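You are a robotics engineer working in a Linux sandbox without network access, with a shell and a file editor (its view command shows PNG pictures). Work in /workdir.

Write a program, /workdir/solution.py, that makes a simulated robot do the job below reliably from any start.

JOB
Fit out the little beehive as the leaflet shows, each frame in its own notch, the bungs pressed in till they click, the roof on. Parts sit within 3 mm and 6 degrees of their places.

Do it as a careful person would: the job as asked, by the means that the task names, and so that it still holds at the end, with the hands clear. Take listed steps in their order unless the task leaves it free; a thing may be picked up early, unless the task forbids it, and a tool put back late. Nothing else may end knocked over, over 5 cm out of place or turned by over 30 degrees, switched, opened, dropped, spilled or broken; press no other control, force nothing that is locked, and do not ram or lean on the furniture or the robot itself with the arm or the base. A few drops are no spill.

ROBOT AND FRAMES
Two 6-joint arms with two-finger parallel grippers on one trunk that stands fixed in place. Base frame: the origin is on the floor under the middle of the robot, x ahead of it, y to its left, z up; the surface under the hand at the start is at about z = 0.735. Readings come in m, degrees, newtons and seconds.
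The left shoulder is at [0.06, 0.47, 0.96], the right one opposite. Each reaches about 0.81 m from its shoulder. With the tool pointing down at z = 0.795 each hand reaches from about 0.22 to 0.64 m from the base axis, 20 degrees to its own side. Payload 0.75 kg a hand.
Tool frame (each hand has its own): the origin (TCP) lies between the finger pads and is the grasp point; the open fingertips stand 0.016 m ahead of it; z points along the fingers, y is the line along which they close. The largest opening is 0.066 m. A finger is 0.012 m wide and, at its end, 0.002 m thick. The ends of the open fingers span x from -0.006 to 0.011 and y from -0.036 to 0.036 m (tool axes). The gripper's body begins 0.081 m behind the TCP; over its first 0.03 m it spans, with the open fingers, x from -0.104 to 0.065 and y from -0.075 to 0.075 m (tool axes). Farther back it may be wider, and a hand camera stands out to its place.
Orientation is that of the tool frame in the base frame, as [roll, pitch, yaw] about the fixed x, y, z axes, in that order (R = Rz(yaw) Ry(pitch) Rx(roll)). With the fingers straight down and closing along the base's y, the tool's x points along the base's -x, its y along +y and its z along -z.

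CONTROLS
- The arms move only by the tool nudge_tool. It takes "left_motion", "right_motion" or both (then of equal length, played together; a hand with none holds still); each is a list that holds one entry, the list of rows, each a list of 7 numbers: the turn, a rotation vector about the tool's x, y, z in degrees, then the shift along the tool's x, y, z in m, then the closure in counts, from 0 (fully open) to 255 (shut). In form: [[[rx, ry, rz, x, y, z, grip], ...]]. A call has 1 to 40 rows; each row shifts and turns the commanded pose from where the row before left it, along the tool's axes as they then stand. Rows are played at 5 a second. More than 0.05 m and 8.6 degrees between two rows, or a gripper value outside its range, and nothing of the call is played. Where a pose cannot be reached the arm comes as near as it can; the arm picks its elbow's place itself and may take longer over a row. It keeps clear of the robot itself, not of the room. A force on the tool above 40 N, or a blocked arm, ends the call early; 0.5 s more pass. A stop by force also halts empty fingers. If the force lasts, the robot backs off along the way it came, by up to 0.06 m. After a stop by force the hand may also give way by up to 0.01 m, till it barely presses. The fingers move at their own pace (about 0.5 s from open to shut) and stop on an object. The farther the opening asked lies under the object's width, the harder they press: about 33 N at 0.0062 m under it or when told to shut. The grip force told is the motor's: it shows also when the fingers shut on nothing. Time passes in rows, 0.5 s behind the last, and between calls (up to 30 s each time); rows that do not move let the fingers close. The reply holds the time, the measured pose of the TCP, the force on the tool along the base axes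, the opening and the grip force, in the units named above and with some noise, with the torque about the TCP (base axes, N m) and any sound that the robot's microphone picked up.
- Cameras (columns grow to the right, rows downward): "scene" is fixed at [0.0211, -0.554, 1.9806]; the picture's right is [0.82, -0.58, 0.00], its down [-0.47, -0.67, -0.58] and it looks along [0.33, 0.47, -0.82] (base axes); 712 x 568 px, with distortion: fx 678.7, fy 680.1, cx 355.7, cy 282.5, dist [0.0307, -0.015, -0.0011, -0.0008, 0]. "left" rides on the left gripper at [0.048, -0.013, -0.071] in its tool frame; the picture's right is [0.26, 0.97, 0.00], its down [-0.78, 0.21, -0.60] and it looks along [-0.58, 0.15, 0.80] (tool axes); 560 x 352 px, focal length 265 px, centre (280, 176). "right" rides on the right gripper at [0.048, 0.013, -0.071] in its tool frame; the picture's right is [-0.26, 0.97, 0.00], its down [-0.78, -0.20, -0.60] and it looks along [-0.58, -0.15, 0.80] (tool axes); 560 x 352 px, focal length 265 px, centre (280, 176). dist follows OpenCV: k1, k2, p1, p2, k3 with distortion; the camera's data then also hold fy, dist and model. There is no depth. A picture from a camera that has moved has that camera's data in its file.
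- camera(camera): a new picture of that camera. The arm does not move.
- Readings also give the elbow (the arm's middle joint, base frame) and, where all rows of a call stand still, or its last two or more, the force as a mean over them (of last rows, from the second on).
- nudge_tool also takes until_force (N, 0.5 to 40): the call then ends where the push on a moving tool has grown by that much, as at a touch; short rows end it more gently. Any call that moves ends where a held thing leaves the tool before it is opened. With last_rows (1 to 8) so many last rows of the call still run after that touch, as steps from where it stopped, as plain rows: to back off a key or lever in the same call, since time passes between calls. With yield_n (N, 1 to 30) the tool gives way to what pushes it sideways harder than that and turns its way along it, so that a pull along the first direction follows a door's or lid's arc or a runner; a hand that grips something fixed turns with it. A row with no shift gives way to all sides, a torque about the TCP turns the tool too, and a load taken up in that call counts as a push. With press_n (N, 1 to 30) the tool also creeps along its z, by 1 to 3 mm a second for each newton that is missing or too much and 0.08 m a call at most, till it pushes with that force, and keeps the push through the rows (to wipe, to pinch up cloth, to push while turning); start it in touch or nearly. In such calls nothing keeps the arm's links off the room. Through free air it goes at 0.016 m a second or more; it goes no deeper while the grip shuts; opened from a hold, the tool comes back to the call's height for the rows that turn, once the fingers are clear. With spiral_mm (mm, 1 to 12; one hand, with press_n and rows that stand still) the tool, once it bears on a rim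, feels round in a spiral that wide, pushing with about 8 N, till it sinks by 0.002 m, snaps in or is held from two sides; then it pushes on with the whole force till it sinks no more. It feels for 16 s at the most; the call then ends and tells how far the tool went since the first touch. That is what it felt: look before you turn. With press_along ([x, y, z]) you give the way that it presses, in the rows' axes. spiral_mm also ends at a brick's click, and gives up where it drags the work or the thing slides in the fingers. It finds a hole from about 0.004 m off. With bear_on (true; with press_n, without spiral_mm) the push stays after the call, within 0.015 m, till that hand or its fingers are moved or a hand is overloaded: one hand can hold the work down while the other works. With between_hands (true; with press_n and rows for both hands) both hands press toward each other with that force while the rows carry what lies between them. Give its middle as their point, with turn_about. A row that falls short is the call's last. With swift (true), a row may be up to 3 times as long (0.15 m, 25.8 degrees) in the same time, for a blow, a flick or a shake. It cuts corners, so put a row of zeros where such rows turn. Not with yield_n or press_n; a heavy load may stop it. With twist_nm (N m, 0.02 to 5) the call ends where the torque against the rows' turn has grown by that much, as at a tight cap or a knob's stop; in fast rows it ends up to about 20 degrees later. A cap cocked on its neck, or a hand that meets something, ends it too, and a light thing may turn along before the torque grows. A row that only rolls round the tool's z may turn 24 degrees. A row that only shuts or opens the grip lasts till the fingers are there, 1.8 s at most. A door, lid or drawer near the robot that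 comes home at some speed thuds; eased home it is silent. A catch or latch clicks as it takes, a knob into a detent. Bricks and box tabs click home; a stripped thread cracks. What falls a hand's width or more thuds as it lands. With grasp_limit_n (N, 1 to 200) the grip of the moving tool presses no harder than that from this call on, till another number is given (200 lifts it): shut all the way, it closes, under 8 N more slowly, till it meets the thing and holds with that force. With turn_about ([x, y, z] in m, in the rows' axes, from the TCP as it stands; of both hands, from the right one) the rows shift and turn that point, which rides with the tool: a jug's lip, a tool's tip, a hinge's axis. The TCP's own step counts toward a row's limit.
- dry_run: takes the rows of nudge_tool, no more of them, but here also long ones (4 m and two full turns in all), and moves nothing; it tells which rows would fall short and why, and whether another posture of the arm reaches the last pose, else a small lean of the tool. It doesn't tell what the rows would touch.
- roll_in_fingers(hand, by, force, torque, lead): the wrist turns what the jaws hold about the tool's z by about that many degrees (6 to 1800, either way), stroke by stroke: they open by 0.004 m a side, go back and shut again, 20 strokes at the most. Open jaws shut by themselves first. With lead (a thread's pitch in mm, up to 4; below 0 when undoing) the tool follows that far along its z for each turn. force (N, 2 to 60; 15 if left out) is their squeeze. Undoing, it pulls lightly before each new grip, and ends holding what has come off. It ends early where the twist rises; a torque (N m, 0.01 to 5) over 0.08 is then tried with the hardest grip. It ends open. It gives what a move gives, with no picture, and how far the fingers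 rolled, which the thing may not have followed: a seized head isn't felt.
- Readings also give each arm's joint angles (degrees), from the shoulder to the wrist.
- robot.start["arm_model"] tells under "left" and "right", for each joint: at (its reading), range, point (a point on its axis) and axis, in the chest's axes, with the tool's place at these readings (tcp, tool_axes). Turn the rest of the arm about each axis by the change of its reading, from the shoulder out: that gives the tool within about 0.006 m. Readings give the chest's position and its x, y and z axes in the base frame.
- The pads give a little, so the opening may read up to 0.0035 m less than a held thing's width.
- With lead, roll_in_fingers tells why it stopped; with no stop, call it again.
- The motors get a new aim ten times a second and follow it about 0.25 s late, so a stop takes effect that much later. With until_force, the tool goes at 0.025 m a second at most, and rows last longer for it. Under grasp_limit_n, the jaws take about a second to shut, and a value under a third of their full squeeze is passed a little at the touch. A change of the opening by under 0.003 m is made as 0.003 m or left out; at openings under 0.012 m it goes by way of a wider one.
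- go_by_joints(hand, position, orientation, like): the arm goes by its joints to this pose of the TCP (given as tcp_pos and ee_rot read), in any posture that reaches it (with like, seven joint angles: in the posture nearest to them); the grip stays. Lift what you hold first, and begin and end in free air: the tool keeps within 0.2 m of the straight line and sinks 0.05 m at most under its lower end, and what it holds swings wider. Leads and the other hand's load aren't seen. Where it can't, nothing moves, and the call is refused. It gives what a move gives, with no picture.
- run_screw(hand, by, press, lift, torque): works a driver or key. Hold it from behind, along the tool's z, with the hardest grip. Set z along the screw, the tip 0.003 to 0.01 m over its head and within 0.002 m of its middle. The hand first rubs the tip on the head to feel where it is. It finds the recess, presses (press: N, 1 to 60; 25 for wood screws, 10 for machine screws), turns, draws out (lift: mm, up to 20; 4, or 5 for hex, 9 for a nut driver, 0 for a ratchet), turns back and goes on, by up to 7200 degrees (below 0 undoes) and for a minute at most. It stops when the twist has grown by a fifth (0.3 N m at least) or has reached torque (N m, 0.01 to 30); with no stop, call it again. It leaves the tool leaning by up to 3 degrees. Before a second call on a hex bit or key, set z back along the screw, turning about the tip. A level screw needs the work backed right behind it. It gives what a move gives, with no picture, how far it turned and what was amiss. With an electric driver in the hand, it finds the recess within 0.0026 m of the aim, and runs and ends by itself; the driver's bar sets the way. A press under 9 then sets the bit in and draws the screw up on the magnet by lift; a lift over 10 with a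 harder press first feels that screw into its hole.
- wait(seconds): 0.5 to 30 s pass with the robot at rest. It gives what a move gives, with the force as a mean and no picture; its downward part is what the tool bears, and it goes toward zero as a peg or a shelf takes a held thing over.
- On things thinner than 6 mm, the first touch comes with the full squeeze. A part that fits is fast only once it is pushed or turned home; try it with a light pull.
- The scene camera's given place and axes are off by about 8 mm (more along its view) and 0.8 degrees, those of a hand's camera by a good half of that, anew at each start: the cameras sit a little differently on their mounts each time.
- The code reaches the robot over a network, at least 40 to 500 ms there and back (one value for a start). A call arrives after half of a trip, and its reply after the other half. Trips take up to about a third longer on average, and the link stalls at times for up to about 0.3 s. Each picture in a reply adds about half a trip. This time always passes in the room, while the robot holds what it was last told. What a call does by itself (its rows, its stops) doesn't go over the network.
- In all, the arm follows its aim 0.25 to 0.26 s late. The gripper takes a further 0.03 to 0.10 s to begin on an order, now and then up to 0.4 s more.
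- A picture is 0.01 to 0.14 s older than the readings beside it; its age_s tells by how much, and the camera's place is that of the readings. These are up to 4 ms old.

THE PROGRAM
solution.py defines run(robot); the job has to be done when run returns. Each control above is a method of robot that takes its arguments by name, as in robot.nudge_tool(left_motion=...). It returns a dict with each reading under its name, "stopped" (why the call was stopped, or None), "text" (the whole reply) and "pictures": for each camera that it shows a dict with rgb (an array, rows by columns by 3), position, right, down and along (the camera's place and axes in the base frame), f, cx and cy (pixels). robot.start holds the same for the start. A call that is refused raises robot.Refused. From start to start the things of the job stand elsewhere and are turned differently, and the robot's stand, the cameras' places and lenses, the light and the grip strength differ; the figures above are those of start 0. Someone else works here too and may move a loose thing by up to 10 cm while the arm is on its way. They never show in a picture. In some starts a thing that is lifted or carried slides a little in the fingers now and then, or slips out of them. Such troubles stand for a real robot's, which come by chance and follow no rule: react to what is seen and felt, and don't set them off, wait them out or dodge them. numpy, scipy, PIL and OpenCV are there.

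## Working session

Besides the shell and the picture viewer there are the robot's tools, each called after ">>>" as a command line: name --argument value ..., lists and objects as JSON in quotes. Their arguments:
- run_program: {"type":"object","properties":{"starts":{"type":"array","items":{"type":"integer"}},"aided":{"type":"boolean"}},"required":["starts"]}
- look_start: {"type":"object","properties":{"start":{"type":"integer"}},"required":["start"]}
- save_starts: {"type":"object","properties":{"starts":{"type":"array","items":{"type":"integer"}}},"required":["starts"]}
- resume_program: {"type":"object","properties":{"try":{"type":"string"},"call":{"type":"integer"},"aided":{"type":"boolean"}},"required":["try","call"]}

Start 0 reads:
t: 0.0
left_tcp_pos: [0.331, 0.127, 1.0485]
left_ee_rot: [179.3, -0.5, -180.0]
left_wrist_force: [0.4, 0.2, 1.2]
left_torque: [0.02, -0.01, 0.01]
left_grip_width: 0.0661
left_grip_force: 0.0
left_joint angles: [51.7, 16.1, 0.0, 70.8, 0.0, 94.0, 51.7]
left_elbow: [0.1471, 0.36, 1.2318]
right_tcp_pos: [0.3315, -0.1236, 0.9985]
right_ee_rot: [-179.4, -0.5, -180.0]
right_wrist_force: [-0.4, -0.5, 0.4]
right_torque: [0.0, 0.01, 0.0]
right_grip_width: 0.0661
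right_grip_force: 0.1
right_joint angles: [51.9, 17.0, 0.0, 78.9, 0.0, 84.9, 51.8]
right_elbow: [0.1492, -0.3561, 1.2289]
chest position: [0.0001, -0.0, 0.96]
chest axes: [[1.0, -0.0004, 0.0], [0.0004, 1.0, 0.0], [0.0, 0.0, 1.0]]
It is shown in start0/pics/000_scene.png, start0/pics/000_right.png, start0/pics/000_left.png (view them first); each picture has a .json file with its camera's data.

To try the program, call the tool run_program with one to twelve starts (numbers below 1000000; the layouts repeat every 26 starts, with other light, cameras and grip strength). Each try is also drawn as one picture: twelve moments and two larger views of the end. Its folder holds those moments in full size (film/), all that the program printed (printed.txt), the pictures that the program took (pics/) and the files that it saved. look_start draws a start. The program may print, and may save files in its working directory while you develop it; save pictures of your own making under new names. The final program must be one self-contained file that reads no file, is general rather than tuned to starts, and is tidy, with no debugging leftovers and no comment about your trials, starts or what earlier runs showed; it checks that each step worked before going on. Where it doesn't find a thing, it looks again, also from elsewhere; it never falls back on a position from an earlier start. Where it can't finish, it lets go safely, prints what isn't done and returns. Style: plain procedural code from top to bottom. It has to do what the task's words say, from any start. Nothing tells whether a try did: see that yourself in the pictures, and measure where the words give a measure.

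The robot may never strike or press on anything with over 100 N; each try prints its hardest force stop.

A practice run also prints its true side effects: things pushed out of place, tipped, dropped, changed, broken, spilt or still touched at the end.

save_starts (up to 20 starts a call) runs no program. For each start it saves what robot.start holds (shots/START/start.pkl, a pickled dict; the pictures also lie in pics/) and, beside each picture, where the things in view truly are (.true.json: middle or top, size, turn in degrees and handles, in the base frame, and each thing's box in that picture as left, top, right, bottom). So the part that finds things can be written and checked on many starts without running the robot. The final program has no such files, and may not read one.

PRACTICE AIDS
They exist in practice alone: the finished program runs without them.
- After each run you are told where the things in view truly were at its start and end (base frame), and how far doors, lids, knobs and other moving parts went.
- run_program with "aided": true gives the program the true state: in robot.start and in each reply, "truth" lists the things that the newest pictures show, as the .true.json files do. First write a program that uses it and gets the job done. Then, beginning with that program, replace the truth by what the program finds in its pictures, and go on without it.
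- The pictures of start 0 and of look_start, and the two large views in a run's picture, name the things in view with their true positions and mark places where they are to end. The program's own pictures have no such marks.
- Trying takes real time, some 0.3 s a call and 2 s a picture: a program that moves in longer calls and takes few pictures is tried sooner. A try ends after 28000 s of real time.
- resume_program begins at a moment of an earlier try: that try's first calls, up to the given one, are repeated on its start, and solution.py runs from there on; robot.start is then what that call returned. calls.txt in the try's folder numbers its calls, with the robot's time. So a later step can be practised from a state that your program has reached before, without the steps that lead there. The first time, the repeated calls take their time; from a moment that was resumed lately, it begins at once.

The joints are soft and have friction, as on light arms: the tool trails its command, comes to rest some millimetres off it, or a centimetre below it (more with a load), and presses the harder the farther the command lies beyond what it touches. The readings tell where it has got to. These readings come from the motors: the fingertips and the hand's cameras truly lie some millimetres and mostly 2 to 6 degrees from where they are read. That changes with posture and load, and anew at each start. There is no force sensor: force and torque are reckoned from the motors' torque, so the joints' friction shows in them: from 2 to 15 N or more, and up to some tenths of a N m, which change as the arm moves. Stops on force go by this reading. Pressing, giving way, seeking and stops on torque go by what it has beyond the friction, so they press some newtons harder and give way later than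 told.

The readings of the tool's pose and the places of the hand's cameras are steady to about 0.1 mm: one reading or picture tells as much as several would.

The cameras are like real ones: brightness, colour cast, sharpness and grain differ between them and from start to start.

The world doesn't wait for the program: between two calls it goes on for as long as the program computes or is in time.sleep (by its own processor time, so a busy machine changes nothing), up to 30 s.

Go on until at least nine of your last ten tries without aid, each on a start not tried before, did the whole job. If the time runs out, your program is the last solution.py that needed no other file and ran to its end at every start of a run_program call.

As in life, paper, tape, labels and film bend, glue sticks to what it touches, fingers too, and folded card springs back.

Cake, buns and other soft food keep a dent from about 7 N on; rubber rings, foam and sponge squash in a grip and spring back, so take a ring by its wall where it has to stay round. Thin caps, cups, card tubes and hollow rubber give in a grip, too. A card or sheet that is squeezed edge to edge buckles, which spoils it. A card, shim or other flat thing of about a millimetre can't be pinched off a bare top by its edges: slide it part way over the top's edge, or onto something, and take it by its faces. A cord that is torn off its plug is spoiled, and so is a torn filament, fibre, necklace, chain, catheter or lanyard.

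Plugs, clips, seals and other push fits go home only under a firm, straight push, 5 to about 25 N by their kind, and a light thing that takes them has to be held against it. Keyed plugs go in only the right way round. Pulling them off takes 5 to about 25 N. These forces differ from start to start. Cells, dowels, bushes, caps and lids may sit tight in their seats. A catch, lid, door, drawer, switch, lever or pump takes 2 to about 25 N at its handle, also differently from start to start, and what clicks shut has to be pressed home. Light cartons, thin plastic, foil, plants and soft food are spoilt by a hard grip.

```bash
cd /workdir; ls -laR . | head -50; cat start0/pics/*.json; nproc; free -g; python3 -c "import cv2, scipy, numpy; print(cv2.__version__, scipy.__version__, numpy.__version__)"
```

```text
.:
total 16
drwxr-xr-x  4 agent agent 4096 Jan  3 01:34 .
drwxr-xr-x 22 root  root  4096 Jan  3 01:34 ..
drwxr-xr-x  2 agent agent 4096 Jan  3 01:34 pics
drwxr-xr-x  3 agent agent 4096 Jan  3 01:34 start0

./pics:
total 8
drwxr-xr-x 2 agent agent 4096 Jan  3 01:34 .
drwxr-xr-x 4 agent agent 4096 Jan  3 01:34 ..

./start0:
total 12
drwxr-xr-x 3 agent agent 4096 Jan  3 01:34 .
drwxr-xr-x 4 agent agent 4096 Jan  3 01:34 ..
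drwxr-xr-x 2 agent agent 4096 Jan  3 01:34 pics

./start0/pics:
total 1232
drwxr-xr-x 2 agent agent   4096 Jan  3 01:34 .
drwxr-xr-x 3 agent agent   4096 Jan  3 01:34 ..
-rw-r--r-- 1 agent agent    196 Jan  1  1970 000_left.json
-rw-r--r-- 1 agent agent 278728 Jan  1  1970 000_left.png
-rw-r--r-- 1 agent agent    198 Jan  1  1970 000_right.json
-rw-r--r-- 1 agent agent 316453 Jan  1  1970 000_right.png
-rw-r--r-- 1 agent agent    274 Jan  1  1970 000_scene.json
-rw-r--r-- 1 agent agent 637765 Jan  1  1970 000_scene.png
{"position": [0.2834, 0.1126, 1.1191], "right": [-0.2557, 0.9666, 0.0134], "down": [0.7808, 0.1984, 0.5924], "along": [0.57, 0.1619, -0.8055], "f": 265.2, "cx": 280.0, "cy": 176.0, "age_s": 0.113}{"position": [0.2836, -0.111, 1.0689], "right": [0.2555, 0.9667, -0.0129], "down": [0.7809, -0.1985, 0.5922], "along": [0.57, -0.1614, -0.8057], "f": 265.2, "cx": 280.0, "cy": 176.0, "age_s": 0.092}{"position": [0.0211, -0.554, 1.9806], "right": [0.8175, -0.5759, 0.0], "down": [-0.471, -0.6686, -0.5754], "along": [0.3314, 0.4704, -0.8179], "f": 678.7, "cx": 355.7, "cy": 282.5, "fy": 680.1, "dist": [0.0307, -0.015, -0.0011, -0.0008, 0], "model": "radial", "age_s": 0.1}2
               total        used        free      shared  buff/cache   available
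Mem:               3           0           3           0           0           3
Swap:              0           0           0
4.12.0 1.16.1 2.3.5
```

View /workdir/start0/pics/000_scene.png

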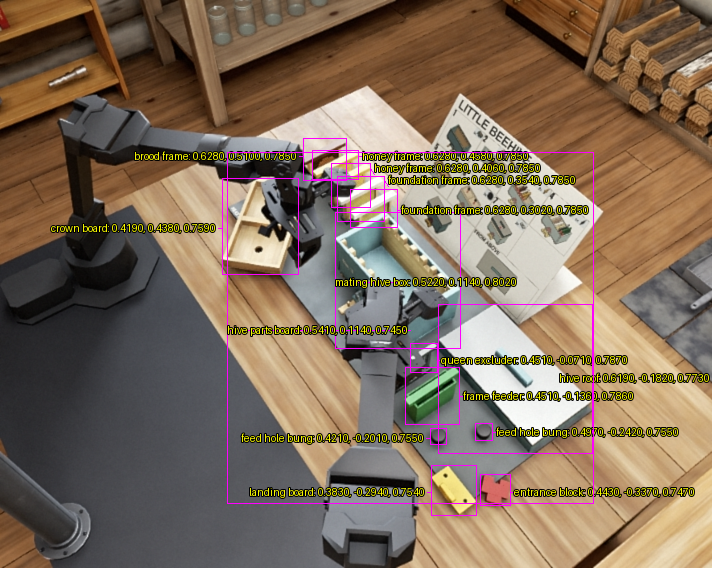

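View /workdir/start0/pics/000_right.png

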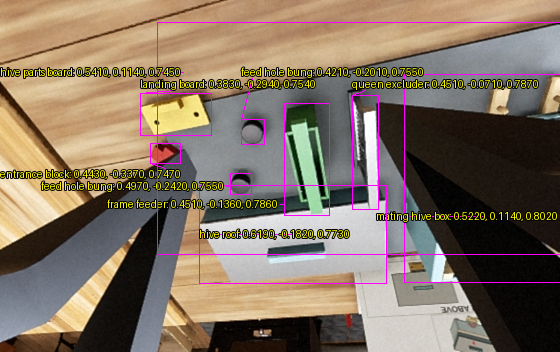

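View /workdir/start0/pics/000_left.png

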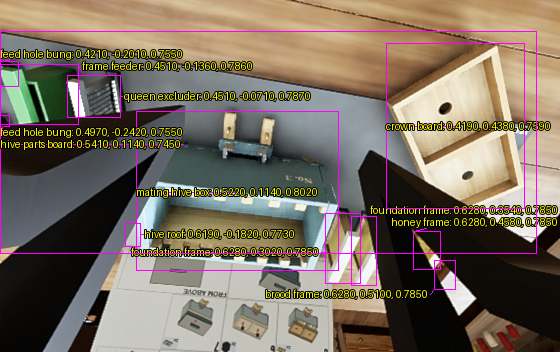

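>>> save_starts --starts '[0,1,2,3,4,5,6,7,8,9,10,11,12]'

```text
shots/0: start.pkl, pics/000_scene.true.json, pics/000_right.true.json, pics/000_left.true.json
shots/1: start.pkl, pics/000_scene.true.json, pics/000_right.true.json, pics/000_left.true.json
shots/2: start.pkl, pics/000_scene.true.json, pics/000_right.true.json, pics/000_left.true.json
shots/3: start.pkl, pics/000_scene.true.json, pics/000_right.true.json, pics/000_left.true.json
shots/4: start.pkl, pics/000_scene.true.json, pics/000_right.true.json, pics/000_left.true.json
shots/5: start.pkl, pics/000_scene.true.json, pics/000_right.true.json, pics/000_left.true.json
shots/6: start.pkl, pics/000_scene.true.json, pics/000_right.true.json, pics/000_left.true.json
shots/7: start.pkl, pics/000_scene.true.json, pics/000_right.true.json, pics/000_left.true.json
shots/8: start.pkl, pics/000_scene.true.json, pics/000_right.true.json, pics/000_left.true.json
shots/9: start.pkl, pics/000_scene.true.json, pics/000_right.true.json, pics/000_left.true.json
shots/10: start.pkl, pics/000_scene.true.json, pics/000_right.true.json, pics/000_left.true.json
shots/11: start.pkl, pics/000_scene.true.json, pics/000_right.true.json, pics/000_left.true.json
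shots/12: start.pkl, pics/000_scene.true.json, pics/000_right.true.json, pics/000_left.true.json
```

>>> look_start --start 1

```text
t: 0.0
left_tcp_pos: [0.3335, 0.708, 0.9895]
left_ee_rot: [-178.5, -1.7, -179.9]
left_wrist_force: [-0.1, -0.1, -0.1]
left_torque: [0.01, -0.02, -0.01]
left_grip_width: 0.0659
left_grip_force: 0.0
left_joint angles: [-41.0, 3.5, 0.0, 99.3, 0.0, 79.5, -41.0]
left_elbow: [0.119, 0.5212, 1.256]
right_tcp_pos: [0.3182, -0.1561, 1.057]
right_ee_rot: [-179.5, -0.4, 180.0]
right_wrist_force: [0.7, 0.2, -0.1]
right_torque: [0.01, 0.03, 0.02]
right_grip_width: 0.0659
right_grip_force: 0.0
right_joint angles: [50.5, 9.6, 0.0, 78.3, 0.0, 92.8, 50.4]
right_elbow: [0.129, -0.3861, 1.2459]
chest position: [0.0001, 0.0, 0.9601]
chest axes: [[1.0, 0.0, 0.0], [0.0, 1.0, 0.0], [0.0, 0.0, 1.0]]
pictures: runs/002_start1/pics/000_scene.png, runs/002_start1/pics/000_right.png, runs/002_start1/pics/000_left.png
```

```bash
cd /workdir; ls -R shots/0 runs; cat shots/0/pics/000_scene.true.json; python3 -c "
import pickle
s=pickle.load(open('shots/0/start.pkl','rb'))
for k,v in s.items():
    if k=='pictures':
        for c,p in v.items(): print(c,{a:(b if a!='rgb' else b.shape) for a,b in p.items()})
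    else: print(k,v)
"
```

```text
runs:
002_start1

runs/002_start1:
pics

runs/002_start1/pics:
000_left.json
000_left.png
000_right.json
000_right.png
000_scene.json
000_scene.png

shots/0:
pics
start.pkl

shots/0/pics:
000_left.json
000_left.png
000_left.true.json
000_right.json
000_right.png
000_right.true.json
000_scene.json
000_scene.png
000_scene.true.json
{"time_s": 0.0, "things": [{"name": "mating hive box", "centre": [0.522, 0.114, 0.802], "size": [0.254, 0.19, 0.117], "yaw": -90.0, "tilt": 0, "foot_top_z": [0.744, 0.861], "box": [335, 212, 460, 348]}, {"name": "honey frame", "centre": [0.628, 0.458, 0.785], "size": [0.018, 0.118, 0.082], "yaw": -90.0, "tilt": 0, "foot_top_z": [0.744, 0.826], "box": [312, 150, 358, 179]}, {"name": "foundation frame", "centre": [0.628, 0.302, 0.785], "size": [0.018, 0.118, 0.082], "yaw": -90.0, "tilt": 0, "foot_top_z": [0.744, 0.826], "box": [350, 189, 397, 227]}, {"name": "brood frame", "centre": [0.628, 0.51, 0.785], "size": [0.018, 0.118, 0.082], "yaw": -90.0, "tilt": 0, "foot_top_z": [0.744, 0.826], "box": [303, 138, 346, 180]}, {"name": "foundation frame", "centre": [0.628, 0.354, 0.785], "size": [0.018, 0.118, 0.082], "yaw": -90.0, "tilt": 0, "foot_top_z": [0.744, 0.826], "box": [337, 176, 384, 221]}, {"name": "honey frame", "centre": [0.628, 0.406, 0.785], "size": [0.018, 0.118, 0.082], "yaw": -90.0, "tilt": 0, "foot_top_z": [0.744, 0.826], "box": [331, 163, 370, 207]}, {"name": "queen excluder", "centre": [0.451, -0.071, 0.787], "size": [0.01, 0.118, 0.087], "yaw": -90.0, "tilt": 0, "foot_top_z": [0.744, 0.831], "box": [410, 343, 437, 372]}, {"name": "frame feeder", "centre": [0.451, -0.136, 0.786], "size": [0.034, 0.118, 0.084], "yaw": -90.0, "tilt": 0, "foot_top_z": [0.744, 0.828], "box": [405, 367, 459, 424]}, {"name":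 "landing board", "centre": [0.383, -0.294, 0.754], "size": [0.08, 0.039, 0.02], "yaw": -90.0, "tilt": 0, "foot_top_z": [0.744, 0.764], "box": [431, 465, 476, 515]}, {"name": "entrance block", "centre": [0.443, -0.337, 0.747], "size": [0.05, 0.012, 0.044], "yaw": -48.0, "tilt": 100, "foot_top_z": [0.733, 0.761], "box": [480, 474, 510, 505]}, {"name": "crown board", "centre": [0.419, 0.438, 0.759], "size": [0.254, 0.132, 0.03], "yaw": 44.0, "tilt": 0, "foot_top_z": [0.744, 0.774], "box": [222, 178, 298, 274]}, {"name": "hive roof", "centre": [0.619, -0.182, 0.773], "size": [0.274, 0.152, 0.059], "yaw": -90.0, "tilt": 0, "foot_top_z": [0.744, 0.803], "box": [438, 304, 592, 453]}, {"name": "feed hole bung", "centre": [0.497, -0.242, 0.755], "size": [0.028, 0.028, 0.022], "yaw": -135.0, "tilt": 0, "foot_top_z": [0.744, 0.766], "box": [475, 423, 492, 440]}, {"name": "feed hole bung", "centre": [0.421, -0.201, 0.755], "size": [0.028, 0.028, 0.022], "yaw": -90.0, "tilt": 0, "foot_top_z": [0.744, 0.766], "box": [430, 428, 446, 444]}, {"name": "hive parts board", "centre": [0.541, 0.114, 0.745], "size": [0.88, 0.33, 0.021], "yaw": -90.0, "tilt": 0, "foot_top_z": [0.735, 0.756], "box": [227, 152, 593, 503]}]}stopped None
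text t: 0.0
left_tcp_pos: [0.331, 0.127, 1.0485]
left_ee_rot: [179.3, -0.5, -180.0]
left_wrist_force: [0.4, 0.2, 1.2]
left_torque: [0.02, -0.01, 0.01]
left_grip_width: 0.0661
left_grip_force: 0.0
left_joint angles: [51.7, 16.1, 0.0, 70.8, 0.0, 94.0, 51.7]
left_elbow: [0.1471, 0.36, 1.2318]
right_tcp_pos: [0.3315, -0.1236, 0.9985]
right_ee_rot: [-179.4, -0.5, -180.0]
right_wrist_force: [-0.4, -0.5, 0.4]
right_torque: [0.0, 0.01, 0.0]
right_grip_width: 0.0661
right_grip_force: 0.1
right_joint angles: [51.9, 17.0, 0.0, 78.9, 0.0, 84.9, 51.8]
right_elbow: [0.1492, -0.3561, 1.2289]
chest position: [0.0001, -0.0, 0.96]
chest axes: [[1.0, -0.0004, 0.0], [0.0004, 1.0, 0.0], [0.0, 0.0, 1.0]]
t 0.0
left_tcp_pos [0.331, 0.127, 1.0485]
left_ee_rot [179.3, -0.5, -180.0]
left_wrist_force [0.4, 0.2, 1.2]
left_torque [0.02, -0.01, 0.01]
left_grip_width 0.0661
left_grip_force 0.0
left_joint angles [51.7, 16.1, 0.0, 70.8, 0.0, 94.0, 51.7]
left_elbow [0.1471, 0.36, 1.2318]
right_tcp_pos [0.3315, -0.1236, 0.9985]
right_ee_rot [-179.4, -0.5, -180.0]
right_wrist_force [-0.4, -0.5, 0.4]
right_torque [0.0, 0.01, 0.0]
right_grip_width 0.0661
right_grip_force 0.1
right_joint angles [51.9, 17.0, 0.0, 78.9, 0.0, 84.9, 51.8]
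right_elbow [0.1492, -0.3561, 1.2289]
chest position [0.0001, -0.0, 0.96]
chest axes [[1.0, -0.0004, 0.0], [0.0004, 1.0, 0.0], [0.0, 0.0, 1.0]]
scene {'position': array([ 0.0211, -0.554 ,  1.9806]), 'right': array([ 0.8175, -0.5759,  0.    ]), 'down': array([-0.471 , -0.6686, -0.5754]), 'along': array([ 0.3314,  0.4704, -0.8179]), 'f': 678.7, 'cx': 355.7, 'cy': 282.5, 'fy': 680.1, 'dist': array([ 0.0307, -0.015 , -0.0011, -0.0008,  0.    ]), 'model': 'radial', 'age_s': 0.1, 'rgb': (568, 712, 3)}
right {'position': array([ 0.2836, -0.111 ,  1.0689]), 'right': array([ 0.2555,  0.9667, -0.0129]), 'down': array([ 0.7809, -0.1985,  0.5922]), 'along': array([ 0.57  , -0.1614, -0.8057]), 'f': 265.2, 'cx': 280.0, 'cy': 176.0, 'age_s': 0.092, 'rgb': (352, 560, 3)}
left {'position': array([0.2834, 0.1126, 1.1191]), 'right': array([-0.2557,  0.9666,  0.0134]), 'down': array([0.7808, 0.1984, 0.5924]), 'along': array([ 0.57  ,  0.1619, -0.8055]), 'f': 265.2, 'cx': 280.0, 'cy': 176.0, 'age_s': 0.113, 'rgb': (352, 560, 3)}
arm_model {'left': {'at': [51.7, 16.1, 0.01, 70.75, 0.01, 94.0, 51.65], 'range': [[-175.0, 175.0], [-104.0, 70.0], [0.0, 0.0], [2.0, 178.0], [-175.0, 175.0], [-105.0, 126.0], [-175.0, 175.0]], 'point': [[0.06, 0.47, -0.048], [0.06, 0.47, 0.0], [0.06, 0.47, 0.0], [0.147, 0.3598, 0.2717], [0.2708, 0.2031, 0.2827], [0.3327, 0.1247, 0.2882], [0.3317, 0.126, 0.1835]], 'axis': [[0.0, 0.0, -1.0], [0.7848, 0.6198, 0.0], [0.0, 0.0, 0.0], [0.7848, 0.6198, 0.0], [-0.6189, 0.7836, -0.0549], [0.7848, 0.6198, -0.0002], [0.0094, -0.0115, 0.9999]], 'slides': [False, False, False, False, False, False, False], 'tcp': [0.3309, 0.1271, 0.0885], 'tool_axes': [[-1.0, 0.0, 0.0086], [0.0001, 0.9999, 0.0115], [-0.0086, 0.0115, -0.9999]]}, 'right': {'at': [51.92, 17.02, 0.0, 78.94, 0.04, 84.88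, 51.84], 'range': [[-175.0, 175.0], [-104.0, 70.0], [0.0, 0.0], [2.0, 178.0], [-175.0, 175.0], [-105.0, 126.0], [-175.0, 175.0]], 'point': [[0.06, -0.47, -0.0481], [0.06, -0.47, 0.0], [0.06, -0.47, 0.0], [0.1493, -0.3561, 0.2694], [0.272, -0.1995, 0.2486], [0.3333, -0.1212, 0.2383], [0.3323, -0.1224, 0.1335]], 'axis': [[0.0, 0.0, 1.0], [-0.7871, 0.6168, 0.0], [0.0, 0.0, 0.0], [-0.7871, 0.6168, 0.0], [0.6134, 0.7829, -0.1039], [-0.7871, 0.6168, 0.0007], [-0.0097, -0.0112, -0.9999]], 'slides': [False, False, False, False, False, False, False], 'tcp': [0.3315, -0.1234, 0.0385], 'tool_axes': [[-1.0, -0.0005, 0.0089], [-0.0006, 0.9999, -0.0112], [-0.0089, -0.0112, -0.9999]]}}
```

View /workdir/runs/002_start1/pics/000_scene.png

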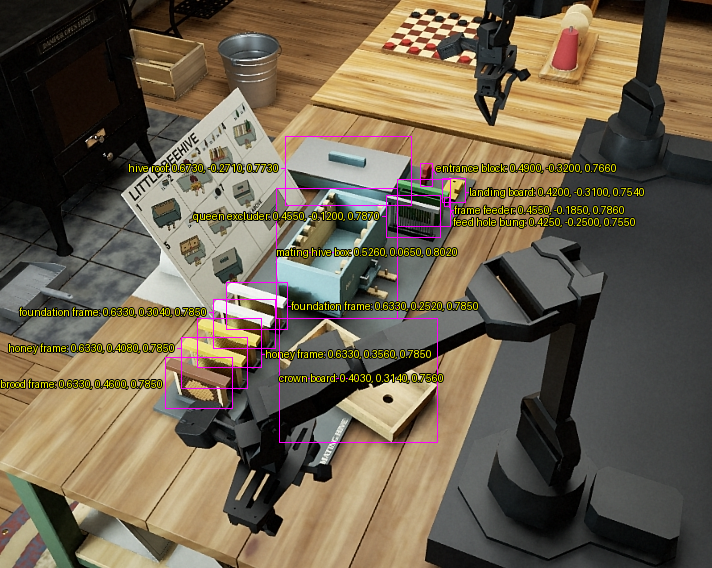

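>>> save_starts --starts '[13,14,15,16,17,18,19,20,21,22,23,24,25]'

```text
shots/13: start.pkl, pics/000_scene.true.json, pics/000_right.true.json, pics/000_left.true.json
shots/14: start.pkl, pics/000_scene.true.json, pics/000_right.true.json, pics/000_left.true.json
shots/15: start.pkl, pics/000_scene.true.json, pics/000_right.true.json, pics/000_left.true.json
shots/16: start.pkl, pics/000_scene.true.json, pics/000_right.true.json, pics/000_left.true.json
shots/17: start.pkl, pics/000_scene.true.json, pics/000_right.true.json, pics/000_left.true.json
shots/18: start.pkl, pics/000_scene.true.json, pics/000_right.true.json, pics/000_left.true.json
shots/19: start.pkl, pics/000_scene.true.json, pics/000_right.true.json, pics/000_left.true.json
shots/20: start.pkl, pics/000_scene.true.json, pics/000_right.true.json, pics/000_left.true.json
shots/21: start.pkl, pics/000_scene.true.json, pics/000_right.true.json, pics/000_left.true.json
shots/22: start.pkl, pics/000_scene.true.json, pics/000_right.true.json, pics/000_left.true.json
shots/23: start.pkl, pics/000_scene.true.json, pics/000_right.true.json, pics/000_left.true.json
shots/24: start.pkl, pics/000_scene.true.json, pics/000_right.true.json, pics/000_left.true.json
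shots/25: start.pkl, pics/000_scene.true.json, pics/000_right.true.json, pics/000_left.true.json
```

```bash
cd /workdir; mkdir -p v; cat > mont.py <<'E'
import sys,cv2,numpy as np
def mont(files,out,cols=2,scale=1.0):
    ims=[cv2.imread(f) if isinstance(f,str) else f for f in files]
    ims=[cv2.resize(i,None,fx=scale,fy=scale,interpolation=cv2.INTER_CUBIC if scale>1 else cv2.INTER_AREA) for i in ims]
    h=max(i.shape[0] for i in ims); w=max(i.shape[1] for i in ims)
    rows=(len(ims)+cols-1)//cols
    M=np.zeros((rows*h,cols*w,3),np.uint8)
    for k,i in enumerate(ims):
        M[k//cols*h:k//cols*h+i.shape[0],k%cols*w:k%cols*w+i.shape[1]]=i
        if isinstance(files[k],str): cv2.putText(M,files[k][-34:],(k%cols*w+4,k//cols*h+14),0,0.45,(0,255,255),1)
    cv2.imwrite(out,M)
if __name__=='__main__':
    mont(sys.argv[4:],sys.argv[1],int(sys.argv[2]),float(sys.argv[3]))
E
python3 mont.py v/a.png 3 1 shots/{0,1,2,3,4,5}/pics/000_scene.png;  python3 mont.py v/b.png 3 1 shots/{6,7,8,9,10,11}/pics/000_scene.png
```

```text
(no output)
```

View /workdir/v/a.png

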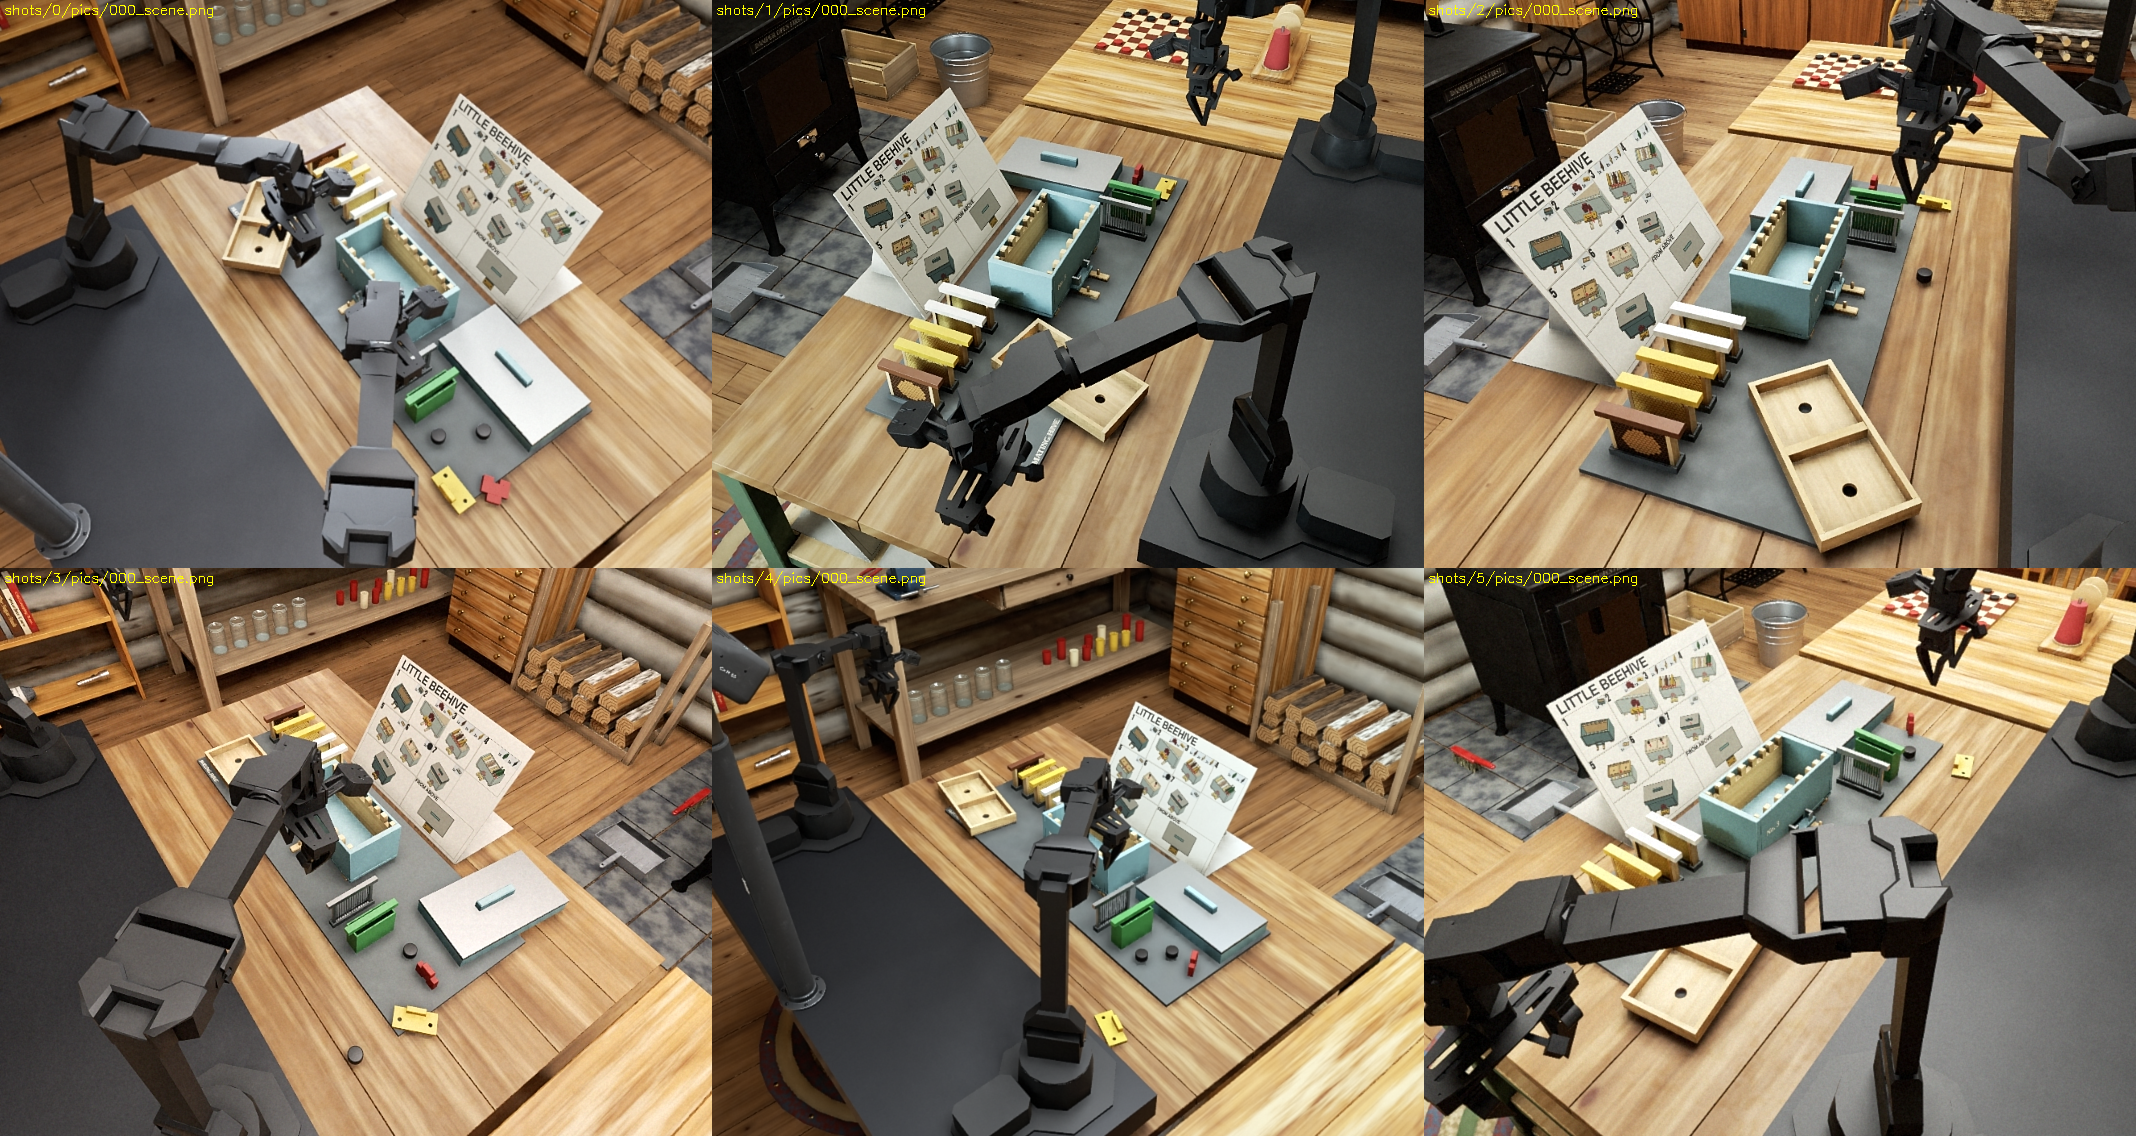

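View /workdir/v/b.png

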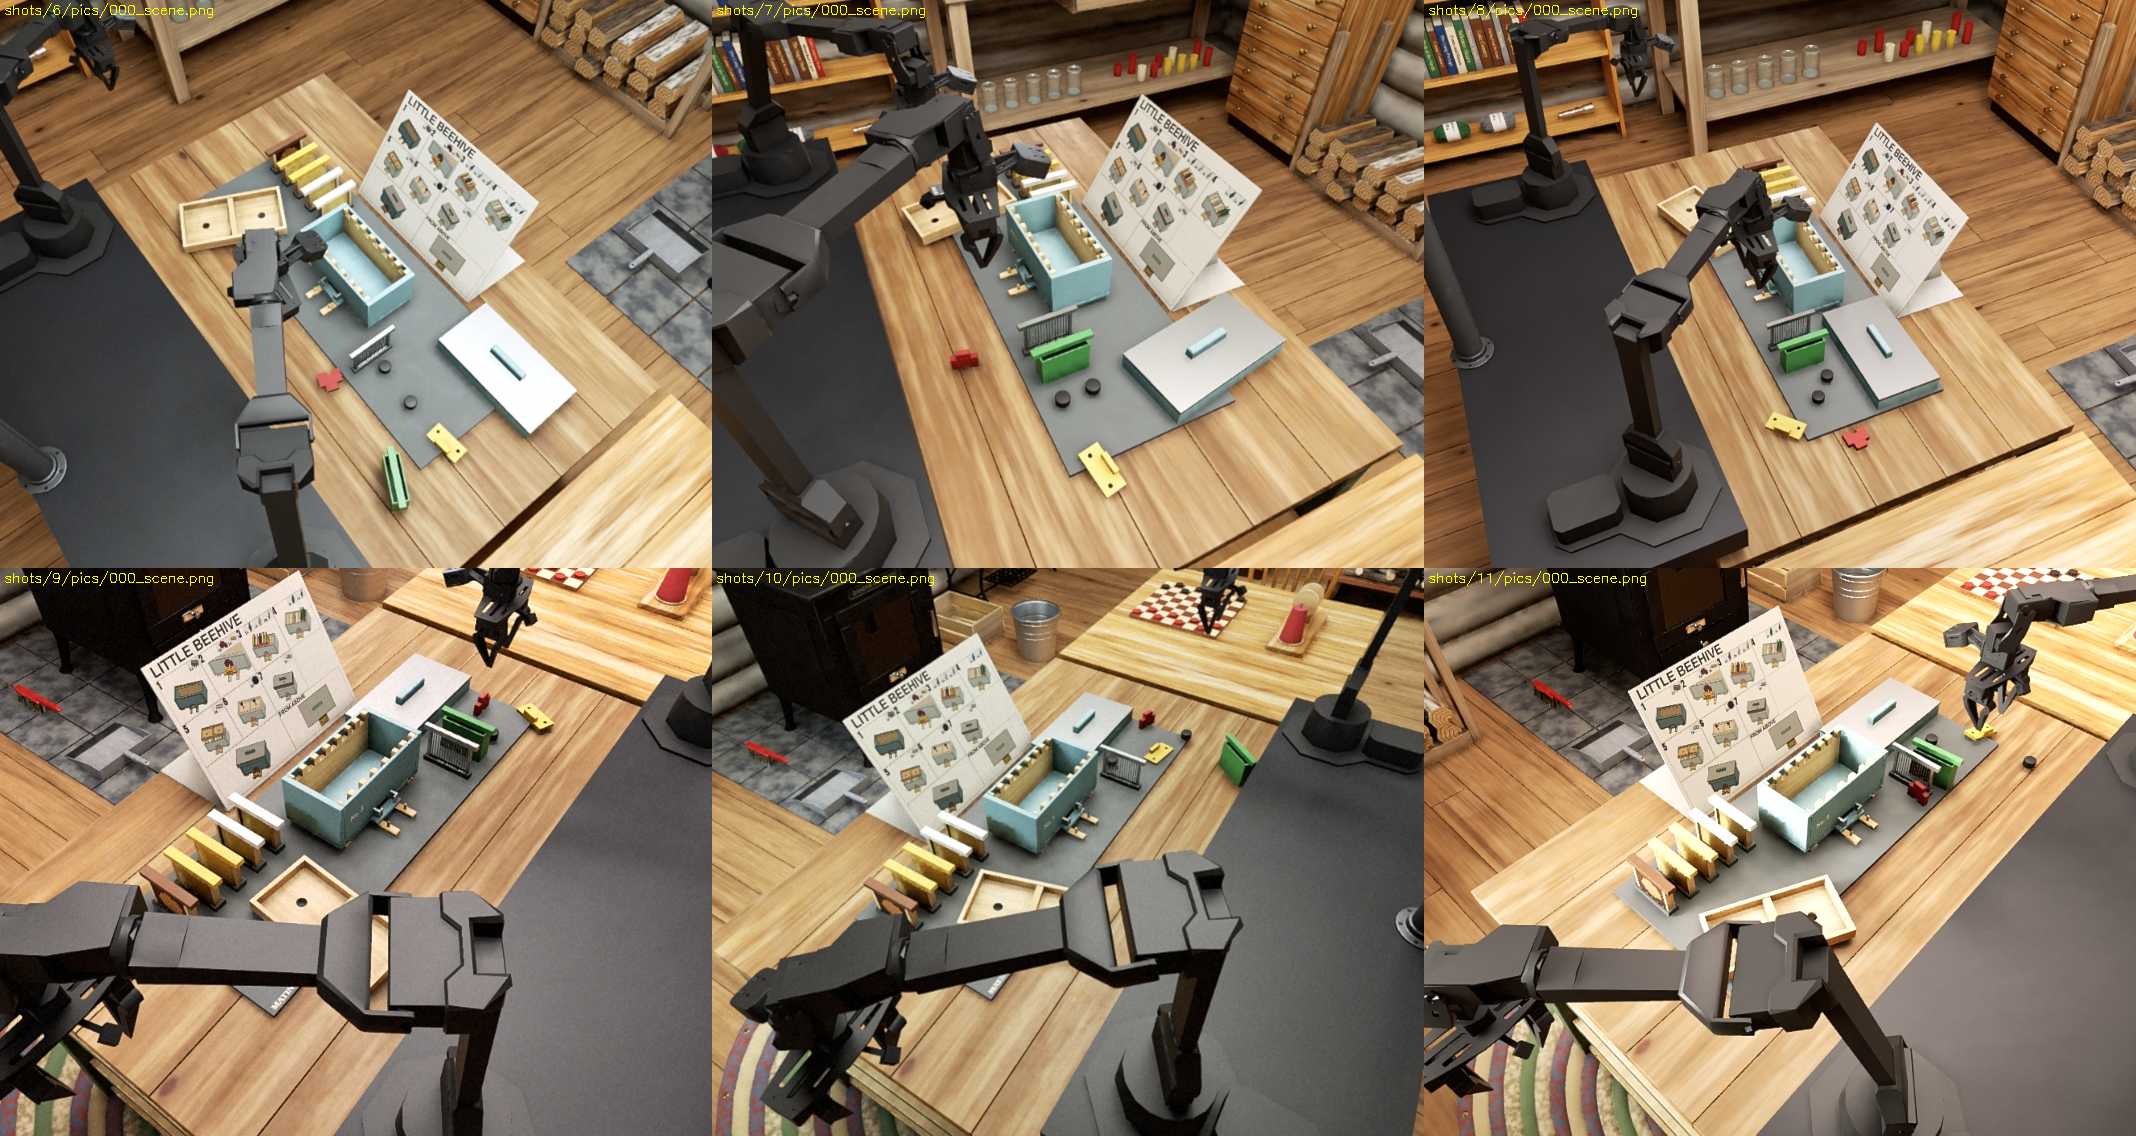

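```bash
cd /workdir; cat > truth.py <<'E'
import json,glob,pickle,numpy as np
def things(s):
    out=[]
    for c in ['scene','left','right']:
        for t in json.load(open(f'/workdir/shots/{s}/pics/000_{c}.true.json'))['things']:
            if not any(o['name']==t['name'] and o['centre']==t['centre'] for o in out): out.append(t)
    return out
if __name__=='__main__':
  for s in range(26):
    T=things(s); h=[t for t in T if t['name']=='mating hive box'][0]
    st=pickle.load(open(f'shots/{s}/start.pkl','rb'))
    print(s,'hive',h['centre'],h['yaw'],h['size'],'cam',st['pictures']['scene']['position'],len(T))
    if s<6:
      for t in sorted(T,key=lambda t:t['name']):
        print('   ',t['name'],np.round(np.array(t['centre'])-h['centre'],3),t['size'],t['yaw'],t['tilt'],t['foot_top_z'])
E
python3 truth.py
```

```text
0 hive [0.522, 0.114, 0.802] -90.0 [0.254, 0.19, 0.117] cam [ 0.0211 -0.554   1.9806] 15
    brood frame [ 0.106  0.396 -0.017] [0.018, 0.118, 0.082] -90.0 0 [0.744, 0.826]
    crown board [-0.103  0.324 -0.043] [0.254, 0.132, 0.03] 44.0 0 [0.744, 0.774]
    entrance block [-0.079 -0.451 -0.055] [0.05, 0.012, 0.044] -48.0 100 [0.733, 0.761]
    feed hole bung [-0.025 -0.356 -0.047] [0.028, 0.028, 0.022] -135.0 0 [0.744, 0.766]
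    feed hole bung [-0.101 -0.315 -0.047] [0.028, 0.028, 0.022] -90.0 0 [0.744, 0.766]
    foundation frame [ 0.106  0.188 -0.017] [0.018, 0.118, 0.082] -90.0 0 [0.744, 0.826]
    foundation frame [ 0.106  0.24  -0.017] [0.018, 0.118, 0.082] -90.0 0 [0.744, 0.826]
    frame feeder [-0.071 -0.25  -0.016] [0.034, 0.118, 0.084] -90.0 0 [0.744, 0.828]
    hive parts board [ 0.019  0.    -0.057] [0.88, 0.33, 0.021] -90.0 0 [0.735, 0.756]
    hive roof [ 0.097 -0.296 -0.029] [0.274, 0.152, 0.059] -90.0 0 [0.744, 0.803]
    honey frame [ 0.106  0.344 -0.017] [0.018, 0.118, 0.082] -90.0 0 [0.744, 0.826]
    honey frame [ 0.106  0.292 -0.017] [0.018, 0.118, 0.082] -90.0 0 [0.744, 0.826]
    landing board [-0.139 -0.408 -0.048] [0.08, 0.039, 0.02] -90.0 0 [0.744, 0.764]
    mating hive box [0. 0. 0.] [0.254, 0.19, 0.117] -90.0 0 [0.744, 0.861]
    queen excluder [-0.071 -0.185 -0.015] [0.01, 0.118, 0.087] -90.0 0 [0.744, 0.831]
1 hive [0.526, 0.065, 0.802] -90.0 [0.254, 0.19, 0.117] cam [0.0549 1.1295 1.8095] 14
    brood frame [ 0.107  0.395 -0.017] [0.018, 0.118, 0.082] -90.0 0 [0.744, 0.826]
    crown board [-0.123  0.249 -0.046] [0.254, 0.132, 0.03] -15.0 2 [0.735, 0.776]
    entrance block [-0.036 -0.385 -0.036] [0.05, 0.012, 0.044] -90.0 0 [0.744, 0.788]
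    feed hole bung [-0.041 -0.315 -0.047] [0.028, 0.028, 0.022] -90.0 0 [0.744, 0.766]
    feed hole bung [-0.101 -0.315 -0.047] [0.028, 0.028, 0.022] -90.0 0 [0.744, 0.766]
    foundation frame [ 0.107  0.187 -0.017] [0.018, 0.118, 0.082] -90.0 0 [0.744, 0.826]
    foundation frame [ 0.107  0.239 -0.017] [0.018, 0.118, 0.082] -90.0 0 [0.744, 0.826]
    frame feeder [-0.071 -0.25  -0.016] [0.034, 0.118, 0.084] -90.0 0 [0.744, 0.828]
    hive roof [ 0.147 -0.336 -0.029] [0.274, 0.152, 0.059] 2.0 0 [0.744, 0.803]
    honey frame [ 0.107  0.343 -0.017] [0.018, 0.118, 0.082] -90.0 0 [0.744, 0.826]
    honey frame [ 0.107  0.291 -0.017] [0.018, 0.118, 0.082] -90.0 0 [0.744, 0.826]
    landing board [-0.106 -0.375 -0.048] [0.08, 0.039, 0.02] -90.0 0 [0.744, 0.764]
    mating hive box [0. 0. 0.] [0.254, 0.19, 0.117] -90.0 0 [0.744, 0.861]
    queen excluder [-0.071 -0.185 -0.015] [0.01, 0.118, 0.087] -90.0 0 [0.744, 0.831]
2 hive [0.51, -0.002, 0.802] -91.0 [0.254, 0.19, 0.117] cam [0.3049 0.7867 1.4182] 15
    brood frame [ 0.11   0.393 -0.017] [0.018, 0.118, 0.082] -91.0 0 [0.744, 0.826]
    crown board [-0.113  0.312 -0.043] [0.254, 0.132, 0.03] -50.0 0 [0.744, 0.774]
    entrance block [-0.04  -0.385 -0.036] [0.05, 0.012, 0.044] -91.0 0 [0.744, 0.788]
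    feed hole bung [-0.19  -0.115 -0.056] [0.028, 0.028, 0.022] 165.0 0 [0.735, 0.757]
    feed hole bung [-0.07  -0.32  -0.047] [0.028, 0.028, 0.022] -113.0 0 [0.744, 0.766]
    foundation frame [ 0.108  0.185 -0.017] [0.018, 0.118, 0.082] -91.0 0 [0.744, 0.826]
    foundation frame [ 0.109  0.237 -0.017] [0.018, 0.118, 0.082] -91.0 0 [0.744, 0.826]
    frame feeder [-0.074 -0.25  -0.016] [0.034, 0.118, 0.084] -91.0 0 [0.744, 0.828]
    hive parts board [ 0.019 -0.001 -0.057] [0.88, 0.33, 0.021] -91.0 0 [0.735, 0.756]
    hive roof [ 0.094 -0.298 -0.029] [0.274, 0.152, 0.059] -91.0 0 [0.744, 0.803]
    honey frame [ 0.11   0.341 -0.017] [0.018, 0.118, 0.082] -91.0 0 [0.744, 0.826]
    honey frame [ 0.109  0.289 -0.017] [0.018, 0.118, 0.082] -91.0 0 [0.744, 0.826]
    landing board [-0.174 -0.39  -0.051] [0.08, 0.039, 0.02] -173.0 8 [0.735, 0.766]
    mating hive box [0. 0. 0.] [0.254, 0.19, 0.117] -91.0 0 [0.744, 0.861]
    queen excluder [-0.073 -0.185 -0.015] [0.01, 0.118, 0.087] -91.0 0 [0.744, 0.831]
3 hive [0.526, -0.035, 0.802] -90.0 [0.254, 0.19, 0.117] cam [ 0.1515 -0.6486  1.6455] 15
    brood frame [ 0.107  0.395 -0.017] [0.018, 0.118, 0.082] -90.0 0 [0.744, 0.826]
    crown board [-0.059  0.295 -0.043] [0.254, 0.132, 0.03] -90.0 0 [0.744, 0.774]
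    entrance block [-0.036 -0.385 -0.036] [0.05, 0.012, 0.044] -90.0 0 [0.744, 0.788]
    feed hole bung [-0.03  -0.327 -0.047] [0.028, 0.028, 0.022] -2.0 0 [0.744, 0.766]
    feed hole bung [-0.23  -0.424 -0.056] [0.028, 0.028, 0.022] -33.0 0 [0.735, 0.757]
    foundation frame [ 0.107  0.187 -0.017] [0.018, 0.118, 0.082] -90.0 0 [0.744, 0.826]
    foundation frame [ 0.107  0.239 -0.017] [0.018, 0.118, 0.082] -90.0 0 [0.744, 0.826]
    frame feeder [-0.071 -0.25  -0.016] [0.034, 0.118, 0.084] -90.0 0 [0.744, 0.828]
    hive parts board [ 0.019  0.    -0.057] [0.88, 0.33, 0.021] -90.0 0 [0.735, 0.756]
    hive roof [ 0.177 -0.344 -0.029] [0.274, 0.152, 0.059] -6.0 0 [0.744, 0.803]
    honey frame [ 0.107  0.343 -0.017] [0.018, 0.118, 0.082] -90.0 0 [0.744, 0.826]
    honey frame [ 0.107  0.291 -0.017] [0.018, 0.118, 0.082] -90.0 0 [0.744, 0.826]
    landing board [-0.106 -0.437 -0.048] [0.08, 0.039, 0.02] 135.0 0 [0.744, 0.764]
    mating hive box [0. 0. 0.] [0.254, 0.19, 0.117] -90.0 0 [0.744, 0.861]
    queen excluder [-0.071 -0.185 -0.015] [0.01, 0.118, 0.087] -90.0 0 [0.744, 0.831]
4 hive [0.526, 0.015, 0.802] -90.0 [0.254, 0.19, 0.117] cam [-0.3888 -1.1027  2.0006] 15
    brood frame [ 0.107  0.395 -0.017] [0.018, 0.118, 0.082] -90.0 0 [0.744, 0.826]
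    crown board [-0.067  0.399 -0.046] [0.254, 0.132, 0.03] -101.0 2 [0.737, 0.776]
    entrance block [-0.033 -0.404 -0.036] [0.05, 0.012, 0.044] 33.0 0 [0.744, 0.788]
    feed hole bung [-0.043 -0.35  -0.047] [0.028, 0.028, 0.022] -135.0 0 [0.744, 0.766]
    feed hole bung [-0.101 -0.315 -0.047] [0.028, 0.028, 0.022] -90.0 0 [0.744, 0.766]
    foundation frame [ 0.107  0.187 -0.017] [0.018, 0.118, 0.082] -90.0 0 [0.744, 0.826]
    foundation frame [ 0.107  0.239 -0.017] [0.018, 0.118, 0.082] -90.0 0 [0.744, 0.826]
    frame feeder [-0.071 -0.25  -0.016] [0.034, 0.118, 0.084] -90.0 0 [0.744, 0.828]
    hive parts board [ 0.019  0.    -0.057] [0.88, 0.33, 0.021] -90.0 0 [0.735, 0.756]
    hive roof [ 0.097 -0.297 -0.029] [0.274, 0.152, 0.059] -90.0 0 [0.744, 0.803]
    honey frame [ 0.107  0.343 -0.017] [0.018, 0.118, 0.082] -90.0 0 [0.744, 0.826]
    honey frame [ 0.107  0.291 -0.017] [0.018, 0.118, 0.082] -90.0 0 [0.744, 0.826]
    landing board [-0.272 -0.409 -0.057] [0.08, 0.039, 0.02] 72.0 0 [0.735, 0.755]
    mating hive box [0. 0. 0.] [0.254, 0.19, 0.117] -90.0 0 [0.744, 0.861]
    queen excluder [-0.071 -0.185 -0.015] [0.01, 0.118, 0.087] -90.0 0 [0.744, 0.831]
5 hive [0.526, 0.015, 0.802] -90.0 [0.254, 0.19, 0.117] cam [-0.0196  0.7728  1.5768] 14
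    crown board [-0.091  0.342 -0.043] [0.254, 0.132, 0.03] 97.0 0 [0.744, 0.774]
    entrance block [-0.056 -0.445 -0.039] [0.05, 0.012, 0.044] 121.0 17 [0.735, 0.791]
    feed hole bung [-0.041 -0.315 -0.047] [0.028, 0.028, 0.022] -90.0 0 [0.744, 0.766]
    feed hole bung [-0.103 -0.348 -0.047] [0.028, 0.028, 0.022] -172.0 0 [0.744, 0.766]
    foundation frame [ 0.107  0.187 -0.017] [0.018, 0.118, 0.082] -90.0 0 [0.744, 0.826]
    foundation frame [ 0.107  0.239 -0.017] [0.018, 0.118, 0.082] -90.0 0 [0.744, 0.826]
    frame feeder [-0.067 -0.26  -0.016] [0.034, 0.118, 0.084] 85.0 0 [0.744, 0.828]
    hive parts board [ 0.019  0.    -0.057] [0.88, 0.33, 0.021] -90.0 0 [0.735, 0.756]
    hive roof [ 0.091 -0.365 -0.029] [0.274, 0.152, 0.059] 90.0 0 [0.744, 0.803]
    honey frame [ 0.107  0.343 -0.017] [0.018, 0.118, 0.082] -90.0 0 [0.744, 0.826]
    honey frame [ 0.107  0.291 -0.017] [0.018, 0.118, 0.082] -90.0 0 [0.744, 0.826]
    landing board [-0.215 -0.389 -0.057] [0.08, 0.039, 0.02] 106.0 0 [0.735, 0.755]
    mating hive box [0. 0. 0.] [0.254, 0.19, 0.117] -90.0 0 [0.744, 0.861]
    queen excluder [-0.071 -0.185 -0.015] [0.01, 0.118, 0.087] -90.0 0 [0.744, 0.831]
6 hive [0.526, 0.015, 0.802] -90.0 [0.254, 0.19, 0.117] cam [ 0.0392 -0.6384  2.11  ] 14
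7 hive [0.526, -0.035, 0.802] -90.0 [0.254, 0.19, 0.117] cam [ 0.214  -0.7979  1.5532] 15
8 hive [0.526, 0.015, 0.802] -90.0 [0.254, 0.19, 0.117] cam [-0.0403 -1.2167  2.0726] 14
9 hive [0.517, 0.006, 0.802] -90.0 [0.254, 0.19, 0.117] cam [0.0122 0.7265 1.6725] 15
10 hive [0.526, 0.015, 0.802] -90.0 [0.254, 0.19, 0.117] cam [0.0323 0.7655 1.629 ] 14
11 hive [0.526, 0.015, 0.802] -90.0 [0.254, 0.19, 0.117] cam [-0.0146  0.755   1.7174] 15
12 hive [0.526, 0.015, 0.802] -90.0 [0.254, 0.19, 0.117] cam [ 0.253  -0.7327  1.5568] 15
13 hive [0.513, -0.062, 0.802] -91.0 [0.254, 0.19, 0.117] cam [-0.3693  0.7803  1.8788] 15
14 hive [0.526, 0.065, 0.802] -90.0 [0.254, 0.19, 0.117] cam [0.179  0.8371 1.7066] 15
15 hive [0.518, 0.027, 0.802] -91.0 [0.254, 0.19, 0.117] cam [0.1055 0.5987 1.8117] 15
16 hive [0.526, 0.015, 0.802] -90.0 [0.254, 0.19, 0.117] cam [ 0.1981 -0.5721  1.6603] 15
17 hive [0.526, 0.015, 0.802] -90.0 [0.254, 0.19, 0.117] cam [0.0661 0.6229 1.7914] 14
18 hive [0.526, 0.015, 0.802] -90.0 [0.254, 0.19, 0.117] cam [0.1992 0.2869 1.9331] 14
19 hive [0.526, 0.015, 0.802] -90.0 [0.254, 0.19, 0.117] cam [ 0.2288 -0.8316  1.4883] 15
20 hive [0.526, -0.035, 0.802] -90.0 [0.254, 0.19, 0.117] cam [0.1474 0.746  1.4527] 15
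21 hive [0.526, 0.065, 0.802] -90.0 [0.254, 0.19, 0.117] cam [ 0.1133 -0.4985  1.6348] 15
22 hive [0.526, 0.015, 0.802] -90.0 [0.254, 0.19, 0.117] cam [ 0.2263 -0.5697  1.6647] 15
23 hive [0.526, -0.085, 0.802] -90.0 [0.254, 0.19, 0.117] cam [ 0.126  -1.1554  1.6866] 14
24 hive [0.526, 0.015, 0.802] -90.0 [0.254, 0.19, 0.117] cam [-0.3514 -1.1572  1.9353] 14
25 hive [0.526, 0.015, 0.802] -90.0 [0.254, 0.19, 0.117] cam [ 0.0952 -0.5963  1.6118] 13
```

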